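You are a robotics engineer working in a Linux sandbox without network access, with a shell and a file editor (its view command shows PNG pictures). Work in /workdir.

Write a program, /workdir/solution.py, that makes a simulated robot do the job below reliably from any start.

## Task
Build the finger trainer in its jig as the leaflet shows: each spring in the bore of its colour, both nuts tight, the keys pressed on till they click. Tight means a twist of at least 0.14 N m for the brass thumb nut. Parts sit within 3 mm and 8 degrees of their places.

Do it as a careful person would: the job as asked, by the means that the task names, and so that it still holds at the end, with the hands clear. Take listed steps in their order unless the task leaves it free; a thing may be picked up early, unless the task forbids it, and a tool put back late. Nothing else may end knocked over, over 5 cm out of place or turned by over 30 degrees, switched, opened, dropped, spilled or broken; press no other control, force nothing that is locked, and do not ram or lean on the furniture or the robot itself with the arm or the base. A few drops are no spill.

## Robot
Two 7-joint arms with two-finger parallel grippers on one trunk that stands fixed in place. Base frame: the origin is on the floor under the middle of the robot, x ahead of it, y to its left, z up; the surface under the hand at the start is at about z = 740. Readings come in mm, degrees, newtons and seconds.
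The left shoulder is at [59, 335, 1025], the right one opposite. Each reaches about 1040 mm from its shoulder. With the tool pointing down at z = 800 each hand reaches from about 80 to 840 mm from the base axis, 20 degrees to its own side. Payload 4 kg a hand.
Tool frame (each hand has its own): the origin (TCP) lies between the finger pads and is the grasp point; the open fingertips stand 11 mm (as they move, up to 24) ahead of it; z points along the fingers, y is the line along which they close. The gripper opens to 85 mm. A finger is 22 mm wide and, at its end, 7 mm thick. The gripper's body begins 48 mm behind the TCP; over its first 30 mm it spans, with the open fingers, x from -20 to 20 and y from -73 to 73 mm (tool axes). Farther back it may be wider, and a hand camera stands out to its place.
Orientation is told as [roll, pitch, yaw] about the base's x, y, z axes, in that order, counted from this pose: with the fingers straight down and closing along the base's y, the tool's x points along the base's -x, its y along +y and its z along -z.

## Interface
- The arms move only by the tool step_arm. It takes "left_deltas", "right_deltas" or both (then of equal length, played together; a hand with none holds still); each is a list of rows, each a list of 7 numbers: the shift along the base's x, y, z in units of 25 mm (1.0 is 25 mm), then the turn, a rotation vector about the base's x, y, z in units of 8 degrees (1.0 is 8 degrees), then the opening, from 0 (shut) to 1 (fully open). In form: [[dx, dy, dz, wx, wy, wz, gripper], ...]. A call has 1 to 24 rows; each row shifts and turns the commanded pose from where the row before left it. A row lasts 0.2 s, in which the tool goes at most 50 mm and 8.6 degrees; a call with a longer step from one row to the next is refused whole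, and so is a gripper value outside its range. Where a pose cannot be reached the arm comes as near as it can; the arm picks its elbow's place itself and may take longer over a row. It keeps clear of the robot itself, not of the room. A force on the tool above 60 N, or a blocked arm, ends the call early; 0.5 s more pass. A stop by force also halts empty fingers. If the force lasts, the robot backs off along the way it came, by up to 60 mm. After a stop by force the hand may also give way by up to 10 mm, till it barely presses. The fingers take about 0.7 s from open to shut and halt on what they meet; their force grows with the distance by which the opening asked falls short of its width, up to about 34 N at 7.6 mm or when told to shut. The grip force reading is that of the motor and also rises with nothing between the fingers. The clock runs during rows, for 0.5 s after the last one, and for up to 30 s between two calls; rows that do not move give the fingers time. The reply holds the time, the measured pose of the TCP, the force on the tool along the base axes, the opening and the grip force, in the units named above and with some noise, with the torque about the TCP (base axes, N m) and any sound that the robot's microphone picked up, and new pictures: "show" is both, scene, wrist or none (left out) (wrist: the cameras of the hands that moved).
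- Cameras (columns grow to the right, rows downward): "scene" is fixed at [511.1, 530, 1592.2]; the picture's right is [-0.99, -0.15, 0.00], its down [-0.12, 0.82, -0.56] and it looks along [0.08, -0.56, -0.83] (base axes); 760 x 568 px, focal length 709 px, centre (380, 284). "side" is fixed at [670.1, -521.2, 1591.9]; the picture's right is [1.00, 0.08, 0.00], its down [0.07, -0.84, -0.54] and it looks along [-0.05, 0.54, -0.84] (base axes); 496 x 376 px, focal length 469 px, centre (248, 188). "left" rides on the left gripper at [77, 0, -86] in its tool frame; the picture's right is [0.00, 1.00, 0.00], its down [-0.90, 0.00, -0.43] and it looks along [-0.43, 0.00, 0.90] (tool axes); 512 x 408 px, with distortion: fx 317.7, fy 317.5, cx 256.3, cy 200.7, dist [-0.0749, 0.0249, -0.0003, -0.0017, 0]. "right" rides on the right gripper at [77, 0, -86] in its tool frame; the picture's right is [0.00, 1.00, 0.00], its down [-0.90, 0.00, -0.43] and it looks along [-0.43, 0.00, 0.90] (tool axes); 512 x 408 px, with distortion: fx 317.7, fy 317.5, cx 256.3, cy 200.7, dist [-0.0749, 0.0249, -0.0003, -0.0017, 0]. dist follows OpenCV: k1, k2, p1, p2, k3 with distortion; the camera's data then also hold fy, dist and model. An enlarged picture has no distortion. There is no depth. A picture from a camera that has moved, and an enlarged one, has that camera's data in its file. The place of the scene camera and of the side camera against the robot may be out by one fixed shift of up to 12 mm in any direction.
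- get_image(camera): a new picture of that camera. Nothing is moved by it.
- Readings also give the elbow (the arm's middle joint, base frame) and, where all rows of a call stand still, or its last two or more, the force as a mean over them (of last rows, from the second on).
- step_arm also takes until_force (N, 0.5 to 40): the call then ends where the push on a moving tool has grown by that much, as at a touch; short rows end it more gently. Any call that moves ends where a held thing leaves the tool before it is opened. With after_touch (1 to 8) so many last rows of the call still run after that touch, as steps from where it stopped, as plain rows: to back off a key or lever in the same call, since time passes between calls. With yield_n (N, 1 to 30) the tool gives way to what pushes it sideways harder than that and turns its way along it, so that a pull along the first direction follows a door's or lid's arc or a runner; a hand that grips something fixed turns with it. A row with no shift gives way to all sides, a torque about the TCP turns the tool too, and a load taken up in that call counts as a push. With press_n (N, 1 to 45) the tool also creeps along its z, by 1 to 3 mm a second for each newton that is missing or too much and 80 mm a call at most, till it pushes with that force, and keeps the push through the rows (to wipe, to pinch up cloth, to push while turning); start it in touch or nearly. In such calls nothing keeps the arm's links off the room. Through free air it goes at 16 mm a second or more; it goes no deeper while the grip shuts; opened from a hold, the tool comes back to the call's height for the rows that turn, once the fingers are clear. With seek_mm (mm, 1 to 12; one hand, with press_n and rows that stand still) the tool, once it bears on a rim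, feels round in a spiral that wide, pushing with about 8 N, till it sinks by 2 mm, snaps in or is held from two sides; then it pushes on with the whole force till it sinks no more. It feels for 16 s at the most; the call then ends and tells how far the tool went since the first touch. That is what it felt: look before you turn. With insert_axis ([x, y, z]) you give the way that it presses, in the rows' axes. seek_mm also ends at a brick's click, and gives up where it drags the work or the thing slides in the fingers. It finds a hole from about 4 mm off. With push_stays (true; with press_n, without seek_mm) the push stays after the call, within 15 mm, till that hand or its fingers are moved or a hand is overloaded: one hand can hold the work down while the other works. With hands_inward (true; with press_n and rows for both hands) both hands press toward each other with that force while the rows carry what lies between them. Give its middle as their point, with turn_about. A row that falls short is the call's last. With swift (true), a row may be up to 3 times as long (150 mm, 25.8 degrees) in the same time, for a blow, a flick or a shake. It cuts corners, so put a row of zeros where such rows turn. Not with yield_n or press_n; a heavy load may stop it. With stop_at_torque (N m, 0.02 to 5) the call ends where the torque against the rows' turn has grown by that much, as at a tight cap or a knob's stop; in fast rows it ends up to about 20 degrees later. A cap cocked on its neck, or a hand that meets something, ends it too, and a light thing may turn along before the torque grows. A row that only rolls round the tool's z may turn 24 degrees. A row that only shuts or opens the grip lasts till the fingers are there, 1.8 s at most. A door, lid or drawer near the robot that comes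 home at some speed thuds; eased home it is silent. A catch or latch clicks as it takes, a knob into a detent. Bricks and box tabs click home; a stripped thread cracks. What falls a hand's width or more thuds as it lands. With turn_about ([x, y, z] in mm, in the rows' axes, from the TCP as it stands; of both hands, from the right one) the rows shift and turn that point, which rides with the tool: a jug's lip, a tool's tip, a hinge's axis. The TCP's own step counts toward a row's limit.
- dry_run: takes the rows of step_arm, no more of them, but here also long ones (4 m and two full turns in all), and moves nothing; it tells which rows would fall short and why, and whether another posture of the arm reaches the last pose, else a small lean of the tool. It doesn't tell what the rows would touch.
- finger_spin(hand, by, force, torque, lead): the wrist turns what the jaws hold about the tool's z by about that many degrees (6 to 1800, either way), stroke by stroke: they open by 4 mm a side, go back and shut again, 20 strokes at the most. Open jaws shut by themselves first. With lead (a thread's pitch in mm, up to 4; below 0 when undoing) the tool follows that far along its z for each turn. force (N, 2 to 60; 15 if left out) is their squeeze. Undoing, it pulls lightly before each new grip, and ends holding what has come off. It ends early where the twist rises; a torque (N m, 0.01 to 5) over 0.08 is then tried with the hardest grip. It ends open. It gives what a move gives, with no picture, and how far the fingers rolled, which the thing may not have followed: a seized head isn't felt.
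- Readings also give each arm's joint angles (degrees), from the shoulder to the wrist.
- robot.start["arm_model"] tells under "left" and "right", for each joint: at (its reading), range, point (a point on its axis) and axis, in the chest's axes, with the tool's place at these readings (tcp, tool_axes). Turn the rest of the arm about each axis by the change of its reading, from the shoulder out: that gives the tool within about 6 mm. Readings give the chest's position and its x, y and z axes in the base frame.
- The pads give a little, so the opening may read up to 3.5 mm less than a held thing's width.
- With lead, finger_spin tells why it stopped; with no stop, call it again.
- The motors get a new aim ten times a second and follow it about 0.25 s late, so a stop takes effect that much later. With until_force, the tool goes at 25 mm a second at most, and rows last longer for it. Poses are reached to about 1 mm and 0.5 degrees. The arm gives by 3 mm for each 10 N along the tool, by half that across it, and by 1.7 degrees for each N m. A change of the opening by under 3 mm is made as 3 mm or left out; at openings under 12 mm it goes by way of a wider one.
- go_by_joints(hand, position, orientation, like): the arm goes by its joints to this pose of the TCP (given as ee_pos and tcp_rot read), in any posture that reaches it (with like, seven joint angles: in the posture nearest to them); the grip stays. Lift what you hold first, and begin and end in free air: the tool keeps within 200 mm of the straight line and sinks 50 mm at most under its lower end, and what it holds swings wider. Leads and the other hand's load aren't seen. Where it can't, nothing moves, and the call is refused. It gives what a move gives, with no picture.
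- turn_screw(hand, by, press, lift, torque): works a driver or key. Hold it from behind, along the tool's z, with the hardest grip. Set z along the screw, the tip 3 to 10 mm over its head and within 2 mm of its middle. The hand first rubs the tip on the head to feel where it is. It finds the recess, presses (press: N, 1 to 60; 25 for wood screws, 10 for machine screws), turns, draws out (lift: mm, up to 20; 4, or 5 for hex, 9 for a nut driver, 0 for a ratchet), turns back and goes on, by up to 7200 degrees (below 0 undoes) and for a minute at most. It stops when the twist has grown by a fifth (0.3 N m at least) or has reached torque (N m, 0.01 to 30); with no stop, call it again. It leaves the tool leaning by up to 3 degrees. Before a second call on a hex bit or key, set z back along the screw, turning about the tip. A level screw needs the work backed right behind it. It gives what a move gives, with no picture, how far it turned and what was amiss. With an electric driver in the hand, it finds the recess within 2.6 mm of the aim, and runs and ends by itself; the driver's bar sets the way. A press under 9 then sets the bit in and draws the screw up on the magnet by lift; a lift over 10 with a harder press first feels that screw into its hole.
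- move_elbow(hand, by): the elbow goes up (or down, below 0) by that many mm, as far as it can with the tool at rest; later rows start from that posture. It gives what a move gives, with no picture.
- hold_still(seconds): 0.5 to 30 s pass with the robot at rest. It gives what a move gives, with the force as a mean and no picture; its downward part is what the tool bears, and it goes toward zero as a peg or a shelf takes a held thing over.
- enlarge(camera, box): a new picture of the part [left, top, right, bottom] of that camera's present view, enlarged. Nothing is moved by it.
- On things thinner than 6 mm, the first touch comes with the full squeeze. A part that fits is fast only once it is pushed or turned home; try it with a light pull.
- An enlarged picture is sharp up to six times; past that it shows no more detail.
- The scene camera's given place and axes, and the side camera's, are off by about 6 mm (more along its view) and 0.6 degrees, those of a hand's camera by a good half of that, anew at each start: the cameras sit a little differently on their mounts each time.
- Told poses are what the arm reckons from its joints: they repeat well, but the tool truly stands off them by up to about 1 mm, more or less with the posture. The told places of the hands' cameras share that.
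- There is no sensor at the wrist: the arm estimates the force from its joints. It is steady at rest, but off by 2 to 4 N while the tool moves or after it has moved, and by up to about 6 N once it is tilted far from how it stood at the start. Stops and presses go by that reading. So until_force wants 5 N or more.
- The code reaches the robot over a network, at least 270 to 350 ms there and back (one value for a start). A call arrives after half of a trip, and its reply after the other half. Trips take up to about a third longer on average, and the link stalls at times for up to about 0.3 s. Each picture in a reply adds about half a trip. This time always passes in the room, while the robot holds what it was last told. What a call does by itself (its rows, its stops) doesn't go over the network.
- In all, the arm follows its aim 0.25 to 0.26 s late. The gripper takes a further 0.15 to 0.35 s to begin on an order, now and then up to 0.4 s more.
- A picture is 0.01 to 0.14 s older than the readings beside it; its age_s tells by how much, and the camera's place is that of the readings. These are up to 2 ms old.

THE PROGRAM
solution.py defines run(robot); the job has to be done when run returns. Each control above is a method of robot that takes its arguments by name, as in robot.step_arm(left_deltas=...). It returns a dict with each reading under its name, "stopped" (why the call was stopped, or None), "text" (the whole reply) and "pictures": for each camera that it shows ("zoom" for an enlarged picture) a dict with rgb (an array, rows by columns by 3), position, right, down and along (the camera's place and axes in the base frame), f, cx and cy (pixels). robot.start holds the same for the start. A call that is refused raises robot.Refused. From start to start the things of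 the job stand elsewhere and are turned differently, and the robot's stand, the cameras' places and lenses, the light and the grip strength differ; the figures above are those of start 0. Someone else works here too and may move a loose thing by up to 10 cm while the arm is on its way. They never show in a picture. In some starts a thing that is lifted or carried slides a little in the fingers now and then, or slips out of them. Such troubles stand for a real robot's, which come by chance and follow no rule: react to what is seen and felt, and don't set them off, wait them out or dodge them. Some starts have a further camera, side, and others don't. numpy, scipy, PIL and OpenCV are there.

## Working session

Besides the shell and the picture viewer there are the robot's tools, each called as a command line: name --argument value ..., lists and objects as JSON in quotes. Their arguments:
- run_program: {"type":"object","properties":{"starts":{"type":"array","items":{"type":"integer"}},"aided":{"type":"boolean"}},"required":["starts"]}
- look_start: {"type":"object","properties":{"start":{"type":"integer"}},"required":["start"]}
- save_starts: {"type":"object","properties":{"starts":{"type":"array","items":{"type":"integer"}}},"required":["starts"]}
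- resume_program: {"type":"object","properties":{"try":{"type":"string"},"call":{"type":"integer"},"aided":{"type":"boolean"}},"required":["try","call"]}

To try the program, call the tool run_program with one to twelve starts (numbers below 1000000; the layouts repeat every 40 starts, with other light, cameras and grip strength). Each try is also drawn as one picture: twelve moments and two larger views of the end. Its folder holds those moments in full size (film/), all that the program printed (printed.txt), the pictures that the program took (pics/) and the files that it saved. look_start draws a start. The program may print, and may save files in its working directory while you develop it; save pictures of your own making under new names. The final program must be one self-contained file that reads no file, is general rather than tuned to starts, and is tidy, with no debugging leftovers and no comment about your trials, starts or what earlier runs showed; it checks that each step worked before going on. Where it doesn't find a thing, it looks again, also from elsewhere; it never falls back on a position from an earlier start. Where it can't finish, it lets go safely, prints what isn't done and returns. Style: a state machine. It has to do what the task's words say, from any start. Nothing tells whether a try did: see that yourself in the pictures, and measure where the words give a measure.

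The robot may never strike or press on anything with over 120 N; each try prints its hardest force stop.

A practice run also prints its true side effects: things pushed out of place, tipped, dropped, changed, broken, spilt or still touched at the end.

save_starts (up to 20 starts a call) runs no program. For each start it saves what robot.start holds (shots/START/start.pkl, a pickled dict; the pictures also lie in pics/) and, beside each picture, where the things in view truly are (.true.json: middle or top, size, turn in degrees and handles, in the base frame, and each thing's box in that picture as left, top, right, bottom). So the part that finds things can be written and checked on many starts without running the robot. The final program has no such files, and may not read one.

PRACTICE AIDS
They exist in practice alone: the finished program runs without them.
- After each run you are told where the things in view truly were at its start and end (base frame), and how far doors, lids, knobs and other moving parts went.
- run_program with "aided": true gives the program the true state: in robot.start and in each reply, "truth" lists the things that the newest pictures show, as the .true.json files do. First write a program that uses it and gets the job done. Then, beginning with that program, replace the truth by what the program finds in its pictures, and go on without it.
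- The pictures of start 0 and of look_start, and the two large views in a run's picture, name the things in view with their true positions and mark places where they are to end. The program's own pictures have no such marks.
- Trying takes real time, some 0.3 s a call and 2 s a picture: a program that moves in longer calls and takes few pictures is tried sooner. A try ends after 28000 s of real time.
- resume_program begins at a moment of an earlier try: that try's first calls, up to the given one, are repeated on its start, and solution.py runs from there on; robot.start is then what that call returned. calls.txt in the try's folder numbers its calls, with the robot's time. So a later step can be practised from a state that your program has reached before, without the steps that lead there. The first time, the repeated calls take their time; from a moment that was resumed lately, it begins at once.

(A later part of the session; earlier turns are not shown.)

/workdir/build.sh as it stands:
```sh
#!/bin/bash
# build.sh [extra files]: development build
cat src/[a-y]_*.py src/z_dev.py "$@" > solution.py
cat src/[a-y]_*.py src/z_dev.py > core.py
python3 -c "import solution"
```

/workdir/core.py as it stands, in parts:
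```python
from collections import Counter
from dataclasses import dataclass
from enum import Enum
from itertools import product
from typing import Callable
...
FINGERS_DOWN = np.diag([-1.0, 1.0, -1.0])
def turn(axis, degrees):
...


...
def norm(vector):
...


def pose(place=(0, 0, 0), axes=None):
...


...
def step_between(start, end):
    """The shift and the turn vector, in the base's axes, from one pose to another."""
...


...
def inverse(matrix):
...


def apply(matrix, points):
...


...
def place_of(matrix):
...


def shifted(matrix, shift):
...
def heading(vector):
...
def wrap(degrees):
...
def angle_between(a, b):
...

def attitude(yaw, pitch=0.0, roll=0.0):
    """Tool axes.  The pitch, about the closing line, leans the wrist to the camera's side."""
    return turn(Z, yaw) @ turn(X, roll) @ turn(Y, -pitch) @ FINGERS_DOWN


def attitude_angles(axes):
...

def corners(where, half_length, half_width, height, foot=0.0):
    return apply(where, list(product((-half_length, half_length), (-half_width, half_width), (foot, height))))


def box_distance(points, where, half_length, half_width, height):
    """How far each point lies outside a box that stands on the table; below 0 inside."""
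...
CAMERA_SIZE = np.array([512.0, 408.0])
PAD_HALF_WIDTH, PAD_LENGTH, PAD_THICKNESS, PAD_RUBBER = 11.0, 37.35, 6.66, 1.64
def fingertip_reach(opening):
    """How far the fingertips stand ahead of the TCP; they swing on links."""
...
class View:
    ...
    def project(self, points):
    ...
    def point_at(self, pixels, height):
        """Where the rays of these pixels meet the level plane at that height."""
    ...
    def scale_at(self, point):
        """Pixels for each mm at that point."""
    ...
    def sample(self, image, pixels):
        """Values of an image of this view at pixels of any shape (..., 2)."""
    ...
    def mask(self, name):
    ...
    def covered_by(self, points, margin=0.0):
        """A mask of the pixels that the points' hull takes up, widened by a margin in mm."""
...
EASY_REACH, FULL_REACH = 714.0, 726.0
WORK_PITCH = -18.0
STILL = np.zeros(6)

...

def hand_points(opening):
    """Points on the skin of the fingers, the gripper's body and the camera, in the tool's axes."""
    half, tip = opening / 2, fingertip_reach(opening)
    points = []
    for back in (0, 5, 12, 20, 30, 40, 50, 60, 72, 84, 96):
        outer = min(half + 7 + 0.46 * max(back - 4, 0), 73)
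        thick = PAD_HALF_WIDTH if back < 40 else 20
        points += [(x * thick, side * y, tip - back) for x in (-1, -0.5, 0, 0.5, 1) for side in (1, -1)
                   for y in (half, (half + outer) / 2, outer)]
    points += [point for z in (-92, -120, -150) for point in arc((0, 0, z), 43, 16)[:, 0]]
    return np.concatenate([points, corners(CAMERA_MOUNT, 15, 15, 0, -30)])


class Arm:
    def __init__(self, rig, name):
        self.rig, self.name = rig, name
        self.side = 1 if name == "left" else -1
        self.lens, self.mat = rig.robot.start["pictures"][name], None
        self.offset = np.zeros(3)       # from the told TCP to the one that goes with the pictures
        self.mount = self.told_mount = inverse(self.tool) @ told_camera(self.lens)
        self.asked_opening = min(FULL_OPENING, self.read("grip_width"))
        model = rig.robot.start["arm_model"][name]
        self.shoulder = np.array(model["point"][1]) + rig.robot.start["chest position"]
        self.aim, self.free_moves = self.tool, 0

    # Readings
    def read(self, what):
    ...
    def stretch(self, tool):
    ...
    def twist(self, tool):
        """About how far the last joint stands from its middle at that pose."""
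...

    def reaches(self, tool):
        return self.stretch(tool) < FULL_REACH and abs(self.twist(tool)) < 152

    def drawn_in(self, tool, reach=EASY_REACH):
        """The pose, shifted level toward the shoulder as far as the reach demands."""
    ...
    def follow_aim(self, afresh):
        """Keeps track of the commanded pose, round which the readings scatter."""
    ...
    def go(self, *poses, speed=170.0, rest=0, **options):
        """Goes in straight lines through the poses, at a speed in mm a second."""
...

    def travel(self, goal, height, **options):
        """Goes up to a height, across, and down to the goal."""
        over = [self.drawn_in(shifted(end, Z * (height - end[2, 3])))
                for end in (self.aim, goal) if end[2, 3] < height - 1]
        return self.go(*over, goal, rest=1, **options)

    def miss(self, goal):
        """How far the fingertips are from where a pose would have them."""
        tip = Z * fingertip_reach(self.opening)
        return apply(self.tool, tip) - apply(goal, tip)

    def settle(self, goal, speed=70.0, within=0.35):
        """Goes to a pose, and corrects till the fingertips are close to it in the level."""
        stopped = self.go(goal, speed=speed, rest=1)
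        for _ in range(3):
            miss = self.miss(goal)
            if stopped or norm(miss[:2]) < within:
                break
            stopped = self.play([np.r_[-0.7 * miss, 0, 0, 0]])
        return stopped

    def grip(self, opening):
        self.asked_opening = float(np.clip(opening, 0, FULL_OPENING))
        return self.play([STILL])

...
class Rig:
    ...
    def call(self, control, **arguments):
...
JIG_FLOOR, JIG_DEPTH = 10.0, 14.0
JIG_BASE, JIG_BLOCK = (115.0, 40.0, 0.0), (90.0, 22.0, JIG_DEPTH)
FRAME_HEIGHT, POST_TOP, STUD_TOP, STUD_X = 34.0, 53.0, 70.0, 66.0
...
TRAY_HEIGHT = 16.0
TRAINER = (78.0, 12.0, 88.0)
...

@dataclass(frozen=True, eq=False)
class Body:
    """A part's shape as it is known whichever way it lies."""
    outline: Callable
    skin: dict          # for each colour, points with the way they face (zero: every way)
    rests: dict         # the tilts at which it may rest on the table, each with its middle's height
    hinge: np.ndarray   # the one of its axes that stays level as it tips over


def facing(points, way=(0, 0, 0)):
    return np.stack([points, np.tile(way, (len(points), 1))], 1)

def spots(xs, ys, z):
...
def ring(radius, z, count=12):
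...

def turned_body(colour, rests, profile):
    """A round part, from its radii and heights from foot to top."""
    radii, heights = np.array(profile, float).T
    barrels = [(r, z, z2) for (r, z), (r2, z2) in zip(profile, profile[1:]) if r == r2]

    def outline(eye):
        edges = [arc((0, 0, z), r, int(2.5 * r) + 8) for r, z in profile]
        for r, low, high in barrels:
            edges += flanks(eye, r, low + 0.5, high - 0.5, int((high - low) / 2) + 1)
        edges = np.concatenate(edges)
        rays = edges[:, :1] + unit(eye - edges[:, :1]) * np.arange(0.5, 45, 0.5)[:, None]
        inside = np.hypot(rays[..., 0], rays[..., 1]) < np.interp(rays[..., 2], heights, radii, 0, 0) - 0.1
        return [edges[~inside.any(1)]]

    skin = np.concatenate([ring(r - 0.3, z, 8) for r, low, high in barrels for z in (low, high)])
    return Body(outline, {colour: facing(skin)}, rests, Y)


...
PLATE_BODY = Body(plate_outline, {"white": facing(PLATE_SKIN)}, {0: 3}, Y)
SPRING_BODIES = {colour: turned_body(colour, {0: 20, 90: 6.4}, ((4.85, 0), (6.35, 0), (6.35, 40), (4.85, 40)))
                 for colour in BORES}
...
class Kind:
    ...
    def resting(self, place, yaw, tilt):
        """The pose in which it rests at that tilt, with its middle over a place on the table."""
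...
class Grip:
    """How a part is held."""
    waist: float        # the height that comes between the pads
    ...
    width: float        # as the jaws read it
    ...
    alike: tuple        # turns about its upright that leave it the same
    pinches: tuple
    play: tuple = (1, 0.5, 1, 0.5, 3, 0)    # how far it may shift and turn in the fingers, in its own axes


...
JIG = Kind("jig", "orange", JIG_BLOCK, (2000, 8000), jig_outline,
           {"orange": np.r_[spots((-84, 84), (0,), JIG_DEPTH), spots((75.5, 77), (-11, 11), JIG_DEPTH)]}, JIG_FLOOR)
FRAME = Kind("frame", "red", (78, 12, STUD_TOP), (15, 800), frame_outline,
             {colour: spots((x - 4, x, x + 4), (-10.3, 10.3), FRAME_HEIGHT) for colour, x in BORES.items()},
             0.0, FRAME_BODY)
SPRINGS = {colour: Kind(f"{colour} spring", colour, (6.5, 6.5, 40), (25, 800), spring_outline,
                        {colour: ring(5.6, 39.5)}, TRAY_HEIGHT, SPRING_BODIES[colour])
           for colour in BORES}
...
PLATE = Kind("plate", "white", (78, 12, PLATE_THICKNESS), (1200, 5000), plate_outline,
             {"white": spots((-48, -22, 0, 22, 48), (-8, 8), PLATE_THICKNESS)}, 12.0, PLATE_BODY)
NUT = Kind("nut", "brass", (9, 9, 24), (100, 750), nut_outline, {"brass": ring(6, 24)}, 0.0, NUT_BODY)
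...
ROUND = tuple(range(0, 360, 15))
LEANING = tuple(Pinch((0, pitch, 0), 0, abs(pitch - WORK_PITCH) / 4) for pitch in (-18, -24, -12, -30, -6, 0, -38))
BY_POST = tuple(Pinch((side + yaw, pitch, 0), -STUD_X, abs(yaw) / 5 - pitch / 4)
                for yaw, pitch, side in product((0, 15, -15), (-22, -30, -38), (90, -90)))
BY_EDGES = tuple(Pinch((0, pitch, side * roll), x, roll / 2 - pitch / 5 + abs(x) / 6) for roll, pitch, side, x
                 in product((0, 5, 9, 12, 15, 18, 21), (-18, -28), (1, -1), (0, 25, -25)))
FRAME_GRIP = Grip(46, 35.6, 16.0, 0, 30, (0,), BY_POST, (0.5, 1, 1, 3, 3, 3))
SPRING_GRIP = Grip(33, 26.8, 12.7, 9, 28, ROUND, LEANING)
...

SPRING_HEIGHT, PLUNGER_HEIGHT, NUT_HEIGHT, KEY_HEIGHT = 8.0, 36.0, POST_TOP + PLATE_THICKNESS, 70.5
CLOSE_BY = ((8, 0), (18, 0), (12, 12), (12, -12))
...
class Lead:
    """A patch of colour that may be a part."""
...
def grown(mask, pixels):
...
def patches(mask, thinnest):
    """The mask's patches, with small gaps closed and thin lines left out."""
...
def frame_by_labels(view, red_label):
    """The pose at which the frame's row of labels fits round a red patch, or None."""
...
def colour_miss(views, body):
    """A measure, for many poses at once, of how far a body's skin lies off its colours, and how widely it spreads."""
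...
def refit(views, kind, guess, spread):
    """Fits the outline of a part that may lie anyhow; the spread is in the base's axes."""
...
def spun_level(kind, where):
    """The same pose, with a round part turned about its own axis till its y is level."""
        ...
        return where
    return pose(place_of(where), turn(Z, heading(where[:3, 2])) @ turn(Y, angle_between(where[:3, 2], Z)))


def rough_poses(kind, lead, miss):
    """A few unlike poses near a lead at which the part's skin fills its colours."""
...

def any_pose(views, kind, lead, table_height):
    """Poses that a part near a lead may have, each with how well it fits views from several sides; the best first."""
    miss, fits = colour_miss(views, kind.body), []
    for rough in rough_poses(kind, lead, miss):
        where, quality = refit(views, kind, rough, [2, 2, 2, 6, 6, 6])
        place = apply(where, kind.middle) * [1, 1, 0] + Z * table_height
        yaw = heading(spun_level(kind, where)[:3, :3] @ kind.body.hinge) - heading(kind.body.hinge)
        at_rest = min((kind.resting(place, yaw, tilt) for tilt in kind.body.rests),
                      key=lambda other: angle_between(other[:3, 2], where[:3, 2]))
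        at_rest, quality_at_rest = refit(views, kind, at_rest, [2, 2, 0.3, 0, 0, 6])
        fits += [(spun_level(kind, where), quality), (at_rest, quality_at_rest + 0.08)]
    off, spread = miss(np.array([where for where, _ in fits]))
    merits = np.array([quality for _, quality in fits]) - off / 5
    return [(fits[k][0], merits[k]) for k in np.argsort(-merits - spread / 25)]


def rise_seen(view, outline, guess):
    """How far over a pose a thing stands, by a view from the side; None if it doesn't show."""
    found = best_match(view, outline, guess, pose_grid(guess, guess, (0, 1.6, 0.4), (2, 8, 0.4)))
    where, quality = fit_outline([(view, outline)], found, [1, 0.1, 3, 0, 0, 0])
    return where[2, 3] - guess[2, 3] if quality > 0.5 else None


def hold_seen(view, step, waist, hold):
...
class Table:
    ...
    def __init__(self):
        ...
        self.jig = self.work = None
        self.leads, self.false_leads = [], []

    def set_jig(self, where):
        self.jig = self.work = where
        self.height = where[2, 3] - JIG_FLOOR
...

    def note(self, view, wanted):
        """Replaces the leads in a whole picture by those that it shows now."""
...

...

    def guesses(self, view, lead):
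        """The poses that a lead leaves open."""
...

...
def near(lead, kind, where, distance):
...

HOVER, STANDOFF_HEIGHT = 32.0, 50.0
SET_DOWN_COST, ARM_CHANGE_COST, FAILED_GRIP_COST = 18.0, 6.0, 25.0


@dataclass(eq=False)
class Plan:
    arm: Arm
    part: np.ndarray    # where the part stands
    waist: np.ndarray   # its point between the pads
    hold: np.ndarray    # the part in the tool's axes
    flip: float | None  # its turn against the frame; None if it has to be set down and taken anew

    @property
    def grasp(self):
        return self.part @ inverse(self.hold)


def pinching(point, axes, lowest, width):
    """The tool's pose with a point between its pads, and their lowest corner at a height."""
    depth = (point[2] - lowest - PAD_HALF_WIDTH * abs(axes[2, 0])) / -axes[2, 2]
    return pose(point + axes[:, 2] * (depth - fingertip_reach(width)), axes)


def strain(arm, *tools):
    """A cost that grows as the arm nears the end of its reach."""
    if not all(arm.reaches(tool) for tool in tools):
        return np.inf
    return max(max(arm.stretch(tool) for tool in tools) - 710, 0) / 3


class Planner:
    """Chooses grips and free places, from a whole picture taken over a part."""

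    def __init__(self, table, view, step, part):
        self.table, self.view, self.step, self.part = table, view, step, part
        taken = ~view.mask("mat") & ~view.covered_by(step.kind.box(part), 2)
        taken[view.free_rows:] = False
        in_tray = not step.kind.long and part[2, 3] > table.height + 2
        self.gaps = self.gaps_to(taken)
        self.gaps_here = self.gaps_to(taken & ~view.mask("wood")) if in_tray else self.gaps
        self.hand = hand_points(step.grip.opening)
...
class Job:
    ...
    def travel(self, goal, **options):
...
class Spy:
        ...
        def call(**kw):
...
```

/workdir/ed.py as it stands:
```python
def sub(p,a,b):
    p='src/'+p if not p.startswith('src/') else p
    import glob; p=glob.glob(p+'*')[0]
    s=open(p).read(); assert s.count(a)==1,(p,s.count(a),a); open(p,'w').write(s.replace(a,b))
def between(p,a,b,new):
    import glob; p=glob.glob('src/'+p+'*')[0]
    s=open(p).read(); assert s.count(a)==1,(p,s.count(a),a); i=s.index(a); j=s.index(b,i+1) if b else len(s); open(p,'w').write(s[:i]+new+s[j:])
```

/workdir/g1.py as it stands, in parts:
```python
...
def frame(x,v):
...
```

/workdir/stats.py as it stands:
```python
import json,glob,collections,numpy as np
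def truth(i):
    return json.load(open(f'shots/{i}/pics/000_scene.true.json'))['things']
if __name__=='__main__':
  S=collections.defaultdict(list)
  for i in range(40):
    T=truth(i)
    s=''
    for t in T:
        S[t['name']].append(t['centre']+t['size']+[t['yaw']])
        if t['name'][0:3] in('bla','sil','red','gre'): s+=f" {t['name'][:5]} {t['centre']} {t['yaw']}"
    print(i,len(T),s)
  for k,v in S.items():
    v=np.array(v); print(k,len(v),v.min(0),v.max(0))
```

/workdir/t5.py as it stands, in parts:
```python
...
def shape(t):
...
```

View /workdir/view/a.png

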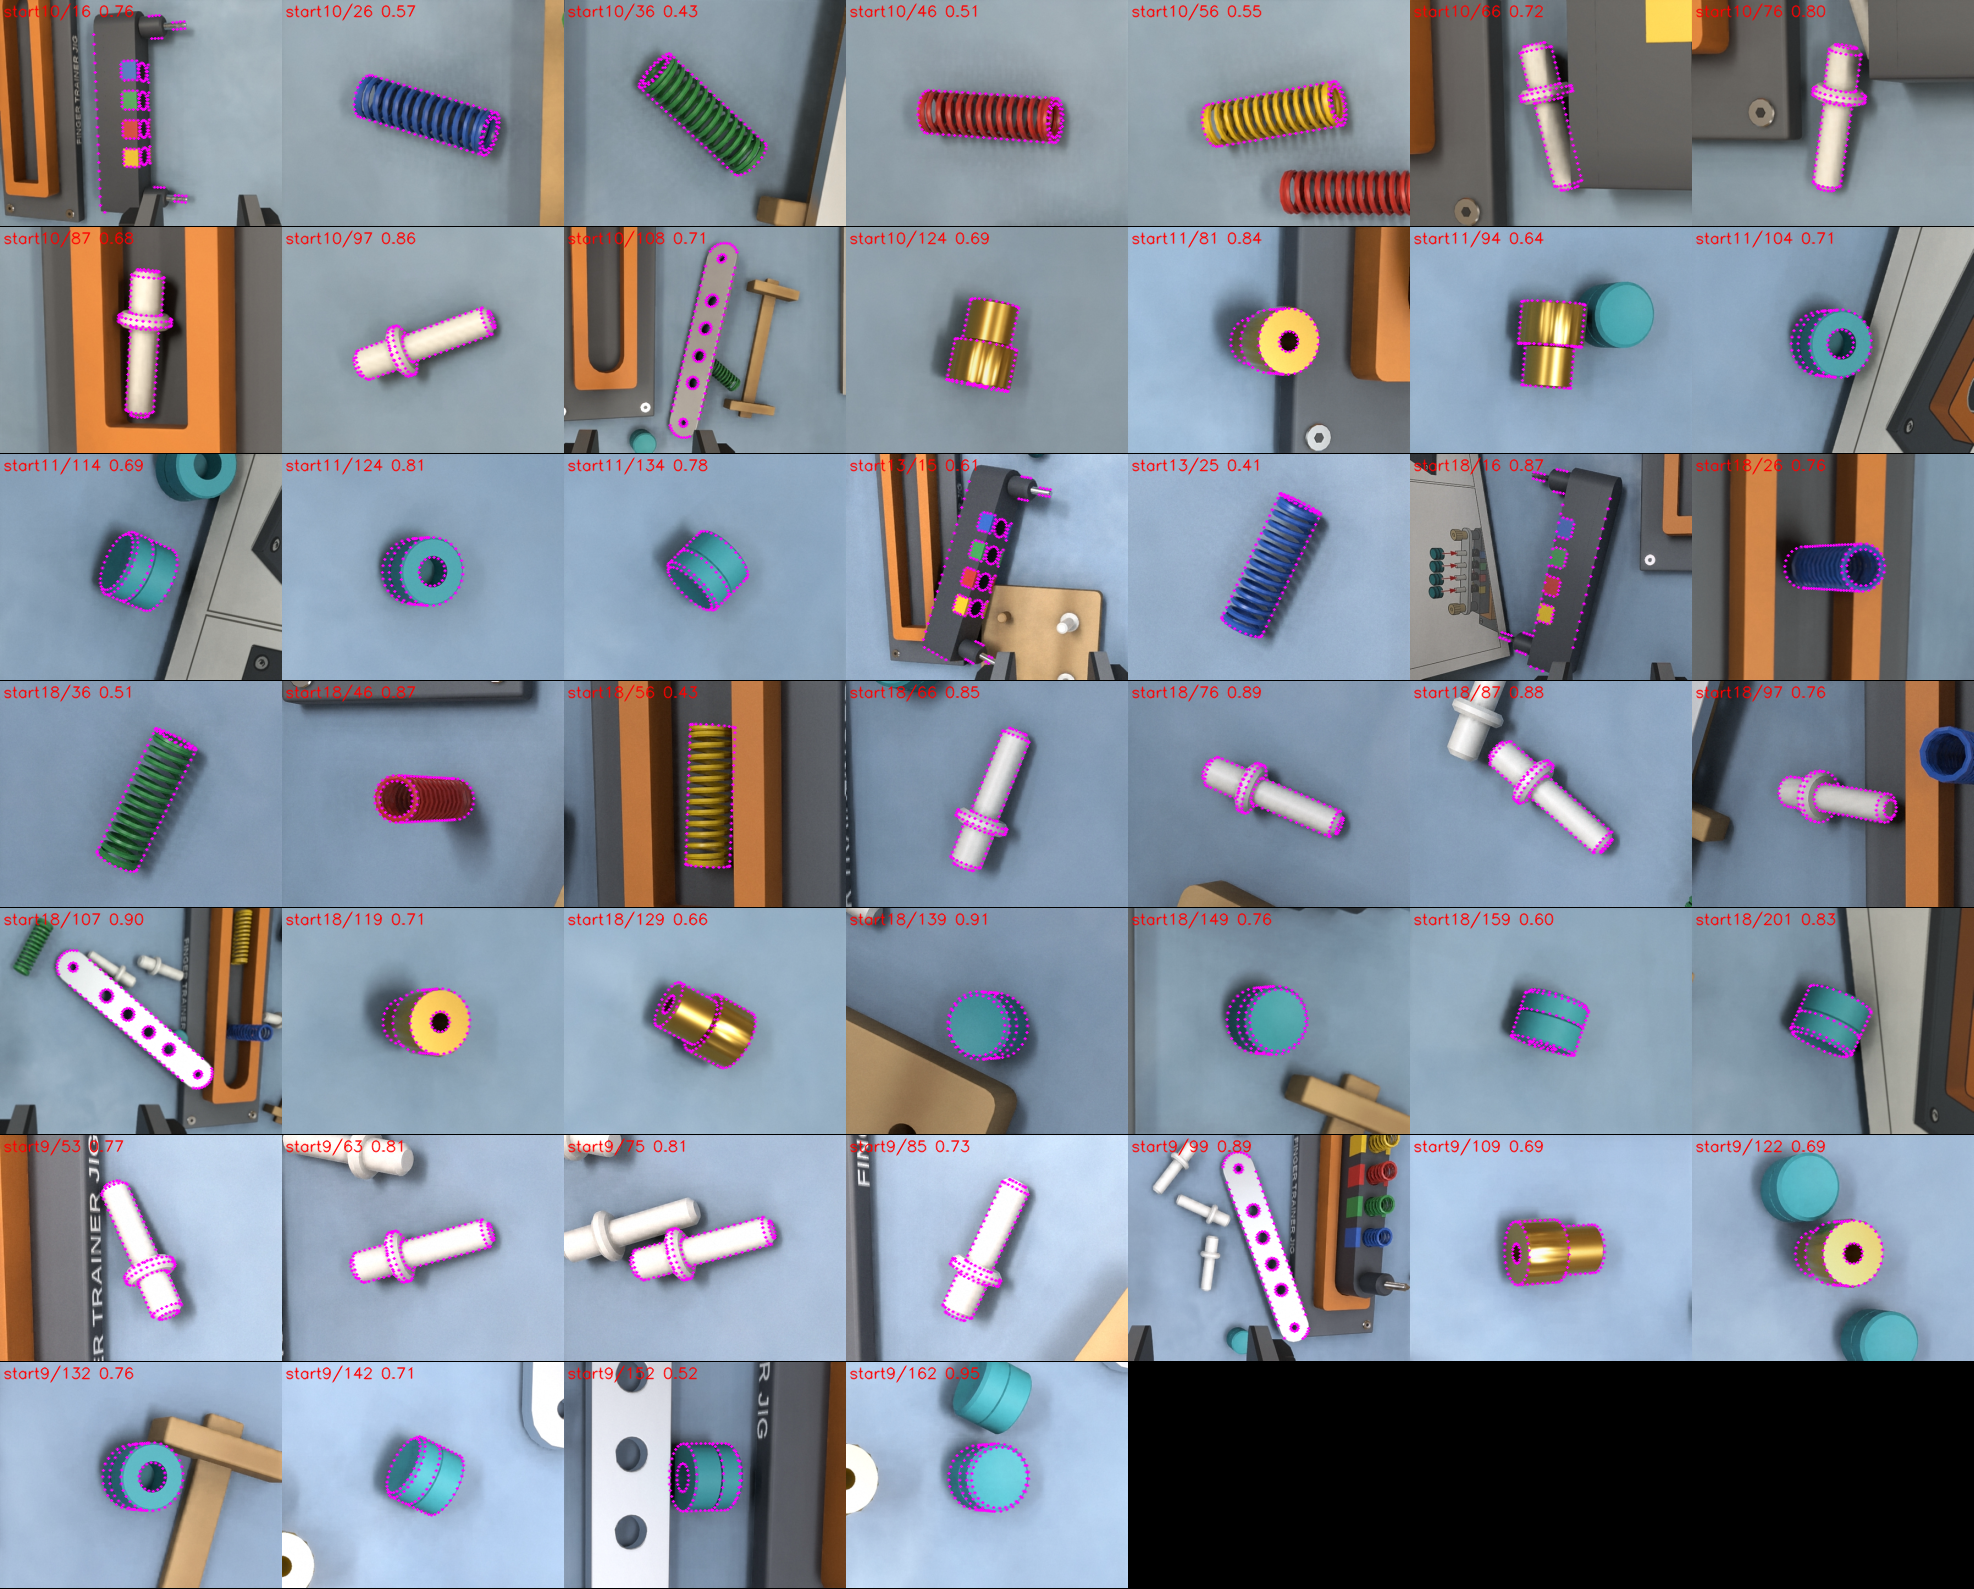

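```bash
cd /workdir && python3 - <<'E'
from ed import *
# ---- geometry
sub('a','from dataclasses import dataclass\nfrom enum import Enum\n','from dataclasses import dataclass, replace\nfrom enum import Enum\nfrom functools import cache\n')
sub('a','''def attitude(yaw, pitch''','''def tilt_of(matrix):
    return angle_between(matrix[:3, 2], Z)


def attitude(yaw, pitch''')
sub('a','''def corners(where''','''def tool_angles(tool):
    """What a reading calls the orientation of a pose."""
    return Rotation.from_matrix(tool[:3, :3] @ FINGERS_DOWN).as_euler("xyz", degrees=True)


def corners(where''')
# ---- arm
sub('c','WORK_PITCH = -18.0\n','WORK_PITCH, EASY_PITCHES, STEEP_PITCHES = -18.0, (-39.0, 9.0), (-61.0, 38.0)\n')
sub('c','def hand_points(opening):','@cache\ndef hand_points(opening):')
sub('c','''    def reaches(self, tool):
        return self.stretch(tool) < FULL_REACH and abs(self.twist(tool)) < 152
''','''    def can_lean(self, tool):
        """The tool can lean far only with its camera toward the other arm."""
        yaw, pitch, roll = attitude_angles(tool[:3, :3])
        low, high = STEEP_PITCHES if abs(wrap(yaw - 90 * self.side)) < 25 else EASY_PITCHES
        return low < pitch < high and abs(roll) < 50

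    def reaches(self, tool):
        return self.stretch(tool) < FULL_REACH and abs(self.twist(tool)) < 152 and self.can_lean(tool)
''')
between('c','    def travel(self, goal, height','    def miss(','''    def travel(self, goal, height, **options):
        """Goes up to a height, across with the tool leaning little, and down to the goal."""
        ways = []
        for end in (self.aim, goal):
            over = shifted(end, Z * max(height - end[2, 3], 0))
            yaw, pitch, roll = attitude_angles(end[:3, :3])
            way = [over] if end[2, 3] < height - 1 else []
            if not EASY_PITCHES[0] < pitch < EASY_PITCHES[1]:
                way.append(pose(place_of(over), attitude(yaw, np.clip(pitch, *EASY_PITCHES), roll)))
            ways.append([self.drawn_in(tool) for tool in way])
        return self.go(*ways[0], *ways[1][::-1], goal, rest=1, **options)

    @property
    def wrist_flipped(self):
        joints = self.read("joint angles")
        return abs(joints[4]) > 100 or joints[5] < 0

    def unflip(self, goal):
        """Goes by the joints to a pose in free air, in the posture that the arm had at first."""
        self.rig.call("go_by_joints", hand=self.name, position=place_of(goal).tolist(),
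                      orientation=tool_angles(goal).tolist(), like=self.first_joints.tolist())
        self.follow_aim(afresh=True)

''')
sub('c','''        self.aim, self.free_moves = self.tool, 0
''','''        self.first_joints = self.read("joint angles")
        self.aim, self.free_moves = self.tool, 0
''')
# ---- shapes
sub('d','''    hinge: np.ndarray   # the one of its axes that stays level as it tips over
''','''    hinge: np.ndarray   # the one of its axes that stays level as it tips over
    least_merit: float = 0.5    # with which it has to fit the pictures
''')
sub('d','def turned_body(colour, rests, profile):','def turned_body(colour, rests, profile, least_merit=0.5):')
sub('d','{colour: facing(skin)}, rests, Y)','{colour: facing(skin)}, rests, Y, least_merit)')
sub('d','(6.35, 40), (4.85, 40)))','(6.35, 40), (4.85, 40)), 0.3)')
# ---- parts
sub('e','''@dataclass(frozen=True, eq=False)
class Grip:''','''@dataclass(frozen=True, eq=False)
class Clasp:
    """One way of setting the fingers on a part that has fallen."""
    across: np.ndarray      # the part's axis along which they close
    width: float            # as the jaws read it
    bearing: np.ndarray     # twelve points midway between where the pads may bear
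    floor: float = -np.inf  # under this height the part is wider, so the pads stay over it


@dataclass(frozen=True, eq=False)
class Grip:''')
sub('e','''    pinches: tuple
''','''    pinches: tuple
    clasps: tuple
''')
between('e','FRAME_GRIP = Grip(','SPRING_HEIGHT, PLUNGER_HEIGHT','''STRETCH = np.linspace(-5.5, 5.5, 12)
FRAME_GRIP = Grip(46, 35.6, 16.0, 0, 30, (0,), BY_POST,
                  tuple(Clasp(X, 16.0, spots((x,), (0,), 46 + STRETCH), 36.5) for x in (STUD_X, -STUD_X)),
                  (0.5, 1, 1, 3, 3, 3))
SPRING_GRIP = Grip(33, 26.8, 12.7, 9, 28, ROUND, LEANING,
                   (*(Clasp(Y, 12.7, spots((0,), (0,), z + STRETCH)) for z in (12, 28)), Clasp(Z, 39.7, ring(5.5, 20))))
PLUNGER_GRIP = Grip(34, 25.5, 7.6, 0, 24, ROUND, LEANING,
                    (Clasp(Y, 7.6, spots((0,), (0,), 32 + STRETCH), 18.5), Clasp(Z, 41.7, ring(2.5, 21))))
PLATE_GRIP = Grip(3, -4.0, 24.5, 0, 37, (0, 180), BY_EDGES,
                  tuple(Clasp(Y, 24.5, spots(x + STRETCH, (0,), 4)) for x in (0, 25, -25, 50, -50)),
                  (1, 0.5, 1, 0, 3, 1.5))
NUT_GRIP = Grip(17, 8.5, 18.2, 0, 32, ROUND, LEANING,
                (Clasp(Y, 18.2, spots((0,), (0,), 18 + STRETCH)), Clasp(Z, 24.2, ring(5, 12))))
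KEY_GRIP = Grip(7, 1.6, 18.8, 0, 32, ROUND, LEANING,
                (Clasp(Y, 18.8, spots((0,), (0,), 7 + STRETCH)), Clasp(Z, 14.0, ring(6, 7))))

''')
sub('e','turn(Y, angle_between(where[:3, 2], Z)))','turn(Y, tilt_of(where)))')
between('e','def any_pose(','def rise_seen','''def any_pose(views, kind, lead, table_height):
    """Poses near a lead that fit views of a part from several sides, the best first.

    A pose in which the part rests on something level is taken to be likelier than one in which it leans.
    """
    miss, fits = colour_miss(views, kind.body), []
    for rough in rough_poses(kind, lead, miss):
        where, quality = refit(views, kind, rough, [2, 2, 2, 6, 6, 6])
        where = spun_level(kind, where)
        yaw = heading(where[:3, :3] @ kind.body.hinge) - heading(kind.body.hinge)
        tilt = min(kind.body.rests, key=lambda tilt: angle_between(
            turn(Z, yaw) @ turn(kind.body.hinge, tilt) @ Z, where[:3, 2]))
        ground, rise = apply(where, kind.middle) - Z * kind.body.rests[tilt], 2.0
        if ground[2] < table_height + 3:
            ground[2], rise = table_height, 0.3
        at_rest, quality_at_rest = refit(views, kind, kind.resting(ground, yaw, tilt), [2, 2, rise, 0, 0, 6])
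        fits += [(where, quality), (at_rest, quality_at_rest + 0.08)]
    off, spread = miss(np.array([where for where, _ in fits]))
    merits = np.array([quality for _, quality in fits]) - off / 5
    return [fits[k][0] for k in np.argsort(-merits - spread / 25) if merits[k] > kind.body.least_merit]


''')
sub('e','''        self.leads, self.false_leads = [], []
''','''        self.leads, self.false_leads = [], []
        self.built = []         # the parts that are on, each as its kind and its pose
        self.upset = set()      # the kinds of which a part may have fallen
''')
between('e','    def note(self, view, wanted):','    def guesses(','''    def solids(self):
        """Boxes round the jig and what has been built in it."""
        boxes = [(self.jig, *JIG_BASE), (self.jig, *JIG_BLOCK)]
        for kind, where in self.built:
            if kind is FRAME:
                boxes += [(where, *kind.size[:2], FRAME_HEIGHT),
                          *((where @ pose(x * X), 8, 8, STUD_TOP) for x in (STUD_X, -STUD_X))]
            else:
                boxes.append((where, *kind.size))
        return boxes

    def is_built(self, kind, where):
        return any(part is kind and norm(apply(where, kind.middle) - apply(other, kind.middle)) < 8
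                   for part, other in self.built)

    def ground(self, view, kind):
        """Two masks: where a loose part of this kind is not looked for, and on what it is likely to be."""
        ground = view.mask("wood") | view.mask("mat")
        if self.jig is None:
            return np.zeros_like(ground), ground
        trainer = view.covered_by(corners(self.jig, *TRAINER), 1.5)
        jig = view.covered_by(corners(self.jig, *JIG_BASE, -JIG_FLOOR), 3)
        if kind not in self.upset:
            return trainer, ground & ~jig
        alike = np.zeros_like(ground)
        for part, where in self.built:
            if part is kind or (kind is NUT and part.colour == "white"):
                alike |= view.covered_by(part.box(where), 1.5)
        return alike, ground | jig | trainer

    def note(self, view, wanted):
        """Replaces the leads in a whole picture by those that it shows now."""
        clear = np.zeros(view.rgb.shape[:2], bool)
        clear[:view.free_rows] = True
        inner = (~grown(~np.pad(clear, 1), 12))[1:-1, 1:-1].astype(np.float32)
        self.leads = [lead for lead in self.leads
                      if view.sample(inner, view.project(place_of(lead.where)[None]))[0] < 0.5]
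        wood = view.mask("wood")
        for kind in wanted:
            left_out, ground = self.ground(view, kind)
            for patch in patches(view.mask(kind.colour) & clear & ~left_out, 1 + (kind.colour == "white")):
                around = grown(patch, 9) & ~grown(patch, 4) & clear & ~left_out
                where = self.guess_pose(view, kind, patch, wood[around].sum() > 0.4 * around.sum())
                if where is not None and not any(near(lead, kind, where, 12) for lead in self.false_leads):
                    likely = kind in (JIG, FRAME) or ground[around].sum() > 0.6 * around.sum()
                    self.leads = [lead for lead in self.leads if not near(lead, kind, where, 12 + kind.size[0] / 2)]
                    self.leads.append(Lead(kind, where, likely))

    def guess_pose(self, view, kind, patch, in_tray):
        """Where a part stands that shows as this patch; None if its size is not the part's."""
        foot = self.height + kind.raised * (kind.long or in_tray)
        points = view.point_at(np.argwhere(patch)[:, ::-1], foot + kind.size[2] / 2)
        area = len(points) / view.scale_at(points.mean(0)) ** 2
        spreads, directions = np.linalg.eigh(np.cov(points[:, :2].T))
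        width, length = np.sqrt(12 * np.abs(spreads))
        where = pose([*points.mean(0)[:2], foot], turn(Z, heading(directions[:, 1]) * kind.long))
        most = 1.8 if kind in self.upset else 1.0       # a fallen part may touch one of its colour
        if not kind.areas[0] < area < most * kind.areas[1] or length > most * (2.6 * kind.size[0] + kind.size[2]):
            return None
        if kind is FRAME:
            return frame_by_labels(view, where)
        return None if kind.long and not 1.2 / most < width / kind.size[1] < 3.4 * most else where

''')
between('f','HOVER, STANDOFF_HEIGHT','','''HOVER, STANDOFF_HEIGHT = 32.0, 50.0
SET_DOWN_COST, ARM_CHANGE_COST, FAILED_GRIP_COST, LAY_DOWN_COST = 18.0, 6.0, 25.0, 20.0
RESCUE_PITCHES = (-60, -55, -48, -38, -28, -18, -8, 0, 8)
PAD_SHIFTS = np.array(list(product(np.arange(-10, 11, 2.5), (0,), np.arange(-3, 15, 1.0))))


@dataclass(eq=False)
class Plan:
    arm: Arm
    grip: Grip
    part: np.ndarray            # where the part is
    waist: np.ndarray           # its point between the pads
    hold: np.ndarray            # the part in the tool's axes
    flip: float | None = None   # its turn against the frame; None if it has to be set down and taken anew
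    rest: float | None = None   # for a fallen part, the tilt at which it is to be set down

    @property
    def grasp(self):
        return self.part @ inverse(self.hold)


def pinching(point, axes, lowest, width):
    """The tool's pose with a point between its pads, and their lowest corner at a height."""
    depth = (point[2] - lowest - PAD_HALF_WIDTH * abs(axes[2, 0])) / -axes[2, 2]
    return pose(point + axes[:, 2] * (depth - fingertip_reach(width)), axes)


def strain(arm, *tools):
    """A cost that grows as the arm nears the end of its reach."""
    if not all(arm.reaches(tool) for tool in tools):
        return np.inf
    return max(max(arm.stretch(tool) for tool in tools) - 710, 0) / 3


def lowest_with_shifts(tool, points):
    """The height of the lowest of the points on a tool, for each of the pads' shifts."""
    return apply(tool, points)[:, 2].min() + PAD_SHIFTS @ tool[2, :3]


class Planner:
    """Chooses grips and free places, from whole pictures of a part and what is round it."""

    def __init__(self, table, views, step, part):
        self.table, self.step, self.part = table, step, part
        self.solids = table.solids()
        self.maps = []
        for view in views:
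            taken = ~view.mask("mat") & ~view.covered_by(step.kind.box(part), 2)
            for box in self.solids:
                taken &= ~view.covered_by(corners(*box, table.height - box[0][2, 3]), 1.5)
            taken[view.free_rows:] = False
            self.maps.append((view, np.stack([self.gaps(view, taken), self.gaps(view, taken & ~view.mask("wood"))], -1)))

    def gaps(self, view, taken):
        """For each pixel, how many mm it is from the nearest thing."""
        free = ~grown(~grown(~taken, 2), 2)
        scale = view.scale_at(view.point_at(view.centre, self.table.height))
        return cv2.distanceTransform(free.astype(np.uint8), cv2.DIST_L2, 3) / scale

    def room(self, points, unseen):
        """How far points are from loose things; one picture that shows the table behind a point clears it."""
        room = np.full(len(points), -1.0)
        over_trays = points[:, 2] > self.table.height + TRAY_HEIGHT + 1.5
        for view, gaps in self.maps:
            pixels = view.project(points)
            shown = ((pixels > 0) & (pixels < (CAMERA_SIZE[0], view.free_rows))).all(1)
            low, high = view.sample(gaps, pixels).T
            room = np.maximum(room, np.where(shown, np.where(over_trays, high, low), -1))
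        return np.where(room < 0, unseen, room)

    def clearance(self, points):
        return np.min([box_distance(points, *box) for box in self.solids], 0)

    def crowding(self, tool, opening):
        """A cost for a hand that comes near other things; endless if it meets the table or the trainer."""
        points = apply(tool, hand_points(opening))
        heights, clearance = points[:, 2] - self.table.height, self.clearance(points)
        if heights.min() < 0.3 or clearance.min() < 1.5:
            return np.inf
        nearness = np.clip(1 - np.minimum(self.room(points, np.inf), clearance) / 4, 0, 1)
        return float((nearness * np.clip(1 - heights / 75, 0, 1) ** 2).sum())

    def cheapest(self, options, arm_at_work, failed, wariness):
        """Of plans with their first costs, the best one, or None; failed lists grasps that came to nothing."""
        best, least = None, np.inf
        for cost, plan in sorted(options, key=lambda option: option[0]):
            if cost >= least:
                break
            arm, grasp = plan.arm, plan.grasp
            cost += (ARM_CHANGE_COST * (arm is not arm_at_work) + strain(arm, grasp, shifted(grasp, Z * HOVER))
                     + abs(wrap(attitude_angles(grasp[:3, :3])[0] - 90 * arm.side)) / 60
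                     + FAILED_GRIP_COST * sum(abs(step_between(grasp, other)).max() < 20 for other in failed))
            if cost < least:
                cost += wariness * self.crowding(grasp, plan.grip.opening)
            if cost < least:
                best, least = plan, cost
        return best

    # A part that stands upright

    def way_in(self, arm, hold, angles):
        """The cost of putting the part on as it is held, and its turn against the frame."""
        step, options = self.step, [(SET_DOWN_COST, None)]
        for flip in (0, 180) if 180 in step.grip.alike else (0,):
            entry = self.table.work @ pose([step.x, 0, step.seat.entry], turn(Z, flip)) @ inverse(hold)
            if angles[1] > -35:
                options.append((strain(arm, shifted(entry, Z * 15)), flip))
        return min(options, key=lambda option: option[0])

    def best_grip(self, arms, arm_at_work, failed):
        """The best plan for taking an upright part, or None."""
        grip, options = self.step.grip, []
        for arm, pinch in product(arms, grip.pinches):
            angles, waist = pinch.angles, np.array([pinch.x, 0, grip.waist])
            table_needs = 1 + (grip.opening / 2 + PAD_THICKNESS) * abs(np.sin(np.radians(angles[2])))
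            lowest = max(grip.lowest, self.table.height + table_needs - self.part[2, 3])
            if lowest <= grip.lowest + 6:
                hold = inverse(pinching(waist, attitude(*angles), lowest, grip.width))
                way_cost, flip = self.way_in(arm, hold, angles)
                options += [(way_cost + pinch.cost, Plan(arm, grip, self.part @ pose(axes=turn(Z, spin)), waist, hold, flip))
                            for spin in grip.alike]
        return self.cheapest(options, arm_at_work, failed, 1)

    # A part that has fallen

    def yaws_at_rest(self, arm, tilt):
        """A part is laid down with its top to the arm's side: from there the arm can stand it up."""
        if tilt == 0:
            return heading(self.table.work[:3, 0]) + np.arange(0, 360, 90 if self.step.kind.long else 45)
        return [90 * arm.side - heading(turn(self.step.kind.body.hinge, tilt) @ Z)]

    def alike_poses(self):
        """The poses that a fallen part can be said to have; a spring's ends are alike."""
        kind, poses = self.step.kind, [self.part]
        if kind in SPRINGS.values():
            poses.append(self.part @ pose(Z * kind.size[2], turn(X, 180)))
        spins = ROUND if not kind.long and abs(self.part[2, 2]) > 0.9 else (0,)
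        return [where @ pose(axes=turn(Z, spin)) for where in poses for spin in spins]

    def rescues(self, arm, part, clasp, axes):
        """Plans, with their costs, for taking a fallen part with the tool in these axes."""
        kind, tip = self.step.kind, Z * fingertip_reach(clasp.width)
        waist = clasp.bearing.mean(0)
        tool = pose(apply(part, waist), axes) @ pose(-tip)
        on_part, hand = inverse(part) @ tool, hand_points(clasp.width)
        on_pads = apply(inverse(on_part), clasp.bearing) - tip - PAD_SHIFTS[:, None]
        borne = ((abs(on_pads[..., 0]) < PAD_HALF_WIDTH - 1) & (on_pads[..., 2] < -1.5)).sum(1)
        pads = spots((-PAD_HALF_WIDTH, PAD_HALF_WIDTH), (0,), (0, -PAD_LENGTH)) + tip
        possible = ((borne >= 4) & (lowest_with_shifts(on_part, pads) > clasp.floor)
                    & (lowest_with_shifts(tool, hand) > self.table.height + 1))
        for tilt in kind.body.rests:
            downs = [kind.resting(np.zeros(3), yaw, tilt) @ on_part for yaw in self.yaws_at_rest(arm, tilt)]
            if tilt == 180 or not any(arm.can_lean(down) for down in downs):
                continue
            cost = (LAY_DOWN_COST * (tilt != 0) + 4 * abs(clasp.across[2]) + abs(waist[0]) / 8 * (kind is PLATE)
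                    + sum(abs(attitude_angles(end[:3, :3])[1] + 10) for end in (tool, downs[0])) / 15)
            for slack, slack_cost in ((14, 0), (5, 4)):
                grip = replace(self.step.grip, width=clasp.width, opening=clasp.width + slack,
                               squeeze=self.step.grip.squeeze and clasp.width - 3.7)
                for k in np.flatnonzero(possible & (lowest_with_shifts(downs[0], hand) > 1)):
                    yield (cost + slack_cost + 12 - borne[k] + norm(PAD_SHIFTS[k] - 8 * Z) / 8,
                           Plan(arm, grip, part, waist, inverse(on_part @ pose(PAD_SHIFTS[k])), rest=tilt))

    def best_rescue(self, arms, arm_at_work, failed):
        """The best plan for standing a fallen part up, or else for laying it where that can be done; or None."""
        options = []
        for arm, part, clasp, way, pitch in product(arms, self.alike_poses(), self.step.grip.clasps, (1, -1),
                                                    RESCUE_PITCHES):
            line = way * part[:3, :3] @ clasp.across
            tool = pose(apply(part, clasp.bearing.mean(0)),
                        attitude(heading(line) - 90, pitch, 90 - angle_between(line, Z)))
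            if arm.reaches(tool @ pose(-Z * 25)):
                options += self.rescues(arm, part, clasp, tool[:3, :3])
        return self.cheapest(options, arm_at_work, failed, 4)

    def free_place(self, plan):
        """Where the part can be set down as it is held, in easy reach; None if nowhere."""
        arm, kind, tilt = plan.arm, self.step.kind, plan.rest or 0
        axis = spots(np.linspace(-1, 1, 9) * kind.size[0], (0,), (0, kind.size[2] / 2, kind.size[2]))
        best, least = None, np.inf
        for x, y, yaw in product(range(460, 680, 30), range(-330, 331, 30), self.yaws_at_rest(arm, tilt)):
            where = kind.resting(np.array([x, y, self.table.height]), yaw, tilt)
            footprint = apply(where, axis) * [1, 1, 0] + Z * self.table.height
            room = np.minimum(self.room(footprint, 0), self.clearance(footprint)).min()
            if room < 20 or footprint[:, 0].min() < 400:
                continue
            tools = [where @ inverse(plan.hold)]
            if tilt != 0:
                tools += [pinching(apply(where, clasp.bearing.mean(0)), attitude(90 * arm.side, STEEP_PITCHES[0] + 1),
                                   self.table.height + 2, clasp.width) for clasp in self.step.grip.clasps[:2]]
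            askew = kind.long and round(yaw - heading(self.table.work[:3, 0])) not in self.step.grip.alike
            cost = max(50 - room, 0) + 10 * askew + strain(arm, *tools) + norm(step_between(arm.aim, tools[0])) / 40
            if cost < least:
                cost += 4 * sum(self.crowding(tool, plan.grip.opening) for tool in tools)
            if cost < least:
                best, least = where, cost
        return best
''')
E
./build.sh; sed -n 1,200p t5.py
```

```text
from core import *
import stats,pickle,time,collections,sys
class Fake:
    def __init__(s,i): s.start=pickle.load(open(f'shots/{i}/start.pkl','rb'))
def fakeview(arm,place,things):
    tool=arm.over([place[0],place[1]+25*arm.side,740+OVERVIEW_HEIGHT]); cam=tool@CAMERA_MOUNT
    p=dict(arm.lens); p.update(position=cam[:3,3],right=cam[:3,0],down=cam[:3,1],along=cam[:3,2],rgb=np.full((408,512,3),(120,150,180),np.uint8))
    v=View(p,CAMERA_MOUNT,30); im=p['rgb'].copy()
    for pts in things:
        if norm(pts.mean(0)[:2]-np.array(place[:2]))<260: im[v.covered_by(pts)]=(30,150,150)
    p['rgb']=im; v=View(p,CAMERA_MOUNT,30); v.mat=np.log(np.array([124,154,184.])); return v
def shape(t):
    T=pose([*t['centre'][:2],t['foot_top_z'][0]],turn(Z,t['yaw'])); a,b,h=t['size']
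    return corners(T,a/2,b/2,h) if a>50 else apply(T,np.r_[ring(a/2,0),ring(a/2,h)])
if __name__=='__main__':
  C=collections.Counter(); t0=time.time()
  for i in range(40):
    rig=Rig(Fake(i)); T=stats.truth(i); tb=Table(); tb.set_jig(pose([700,0,750],turn(Z,-90))); arm=rig.left; s=''
    left=list(T)
    for st in STEPS:
        if st.tighten: continue
        c=[t for t in left if st.kind.name in t['name']]
        if not c: continue
        t=min(c,key=lambda t:norm(np.array(t['centre'][:2])-[700,0])); P=pose([*t['centre'][:2],t['foot_top_z'][0]],turn(Z,t['yaw']*st.kind.long))
        if P[1,3]*arm.side<-20: arm=rig.left if P[1,3]>0 else rig.right
        v=fakeview(arm,place_of(P),[shape(x) for x in left]+[corners(tb.jig,*JIG_BASE,-10)]); left.remove(t)
        pl=Planner(tb,v,st,P); plan=pl.best_grip(rig.arms,arm,[])
        if plan is None: s+=f" NONE:{st.kind.name}{t['centre'][:2]}"; continue
        arm=plan.arm; a=attitude_angles(plan.grasp[:3,:3]).round(); cr=pl.crowding(plan.grasp,pl.gaps_here)
        C[st.kind.name[-6:],arm.name[0],a[1]]+=1
        if plan.flip is None or cr>3 or st.kind is PLATE or arm.stretch(plan.grasp)>718: s+=f" {st.kind.name[-6:]}{t['centre'][:2]} {arm.name[0]}{a} {'STAGE' if plan.flip is None else ''} x{plan.waist[0]:.0f} c{cr:.0f} s{arm.stretch(plan.grasp):.0f};"
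    print(i,s)
  print(sorted((k[0],k[1],int(k[2]),n) for k,n in C.items()),time.time()-t0)
```

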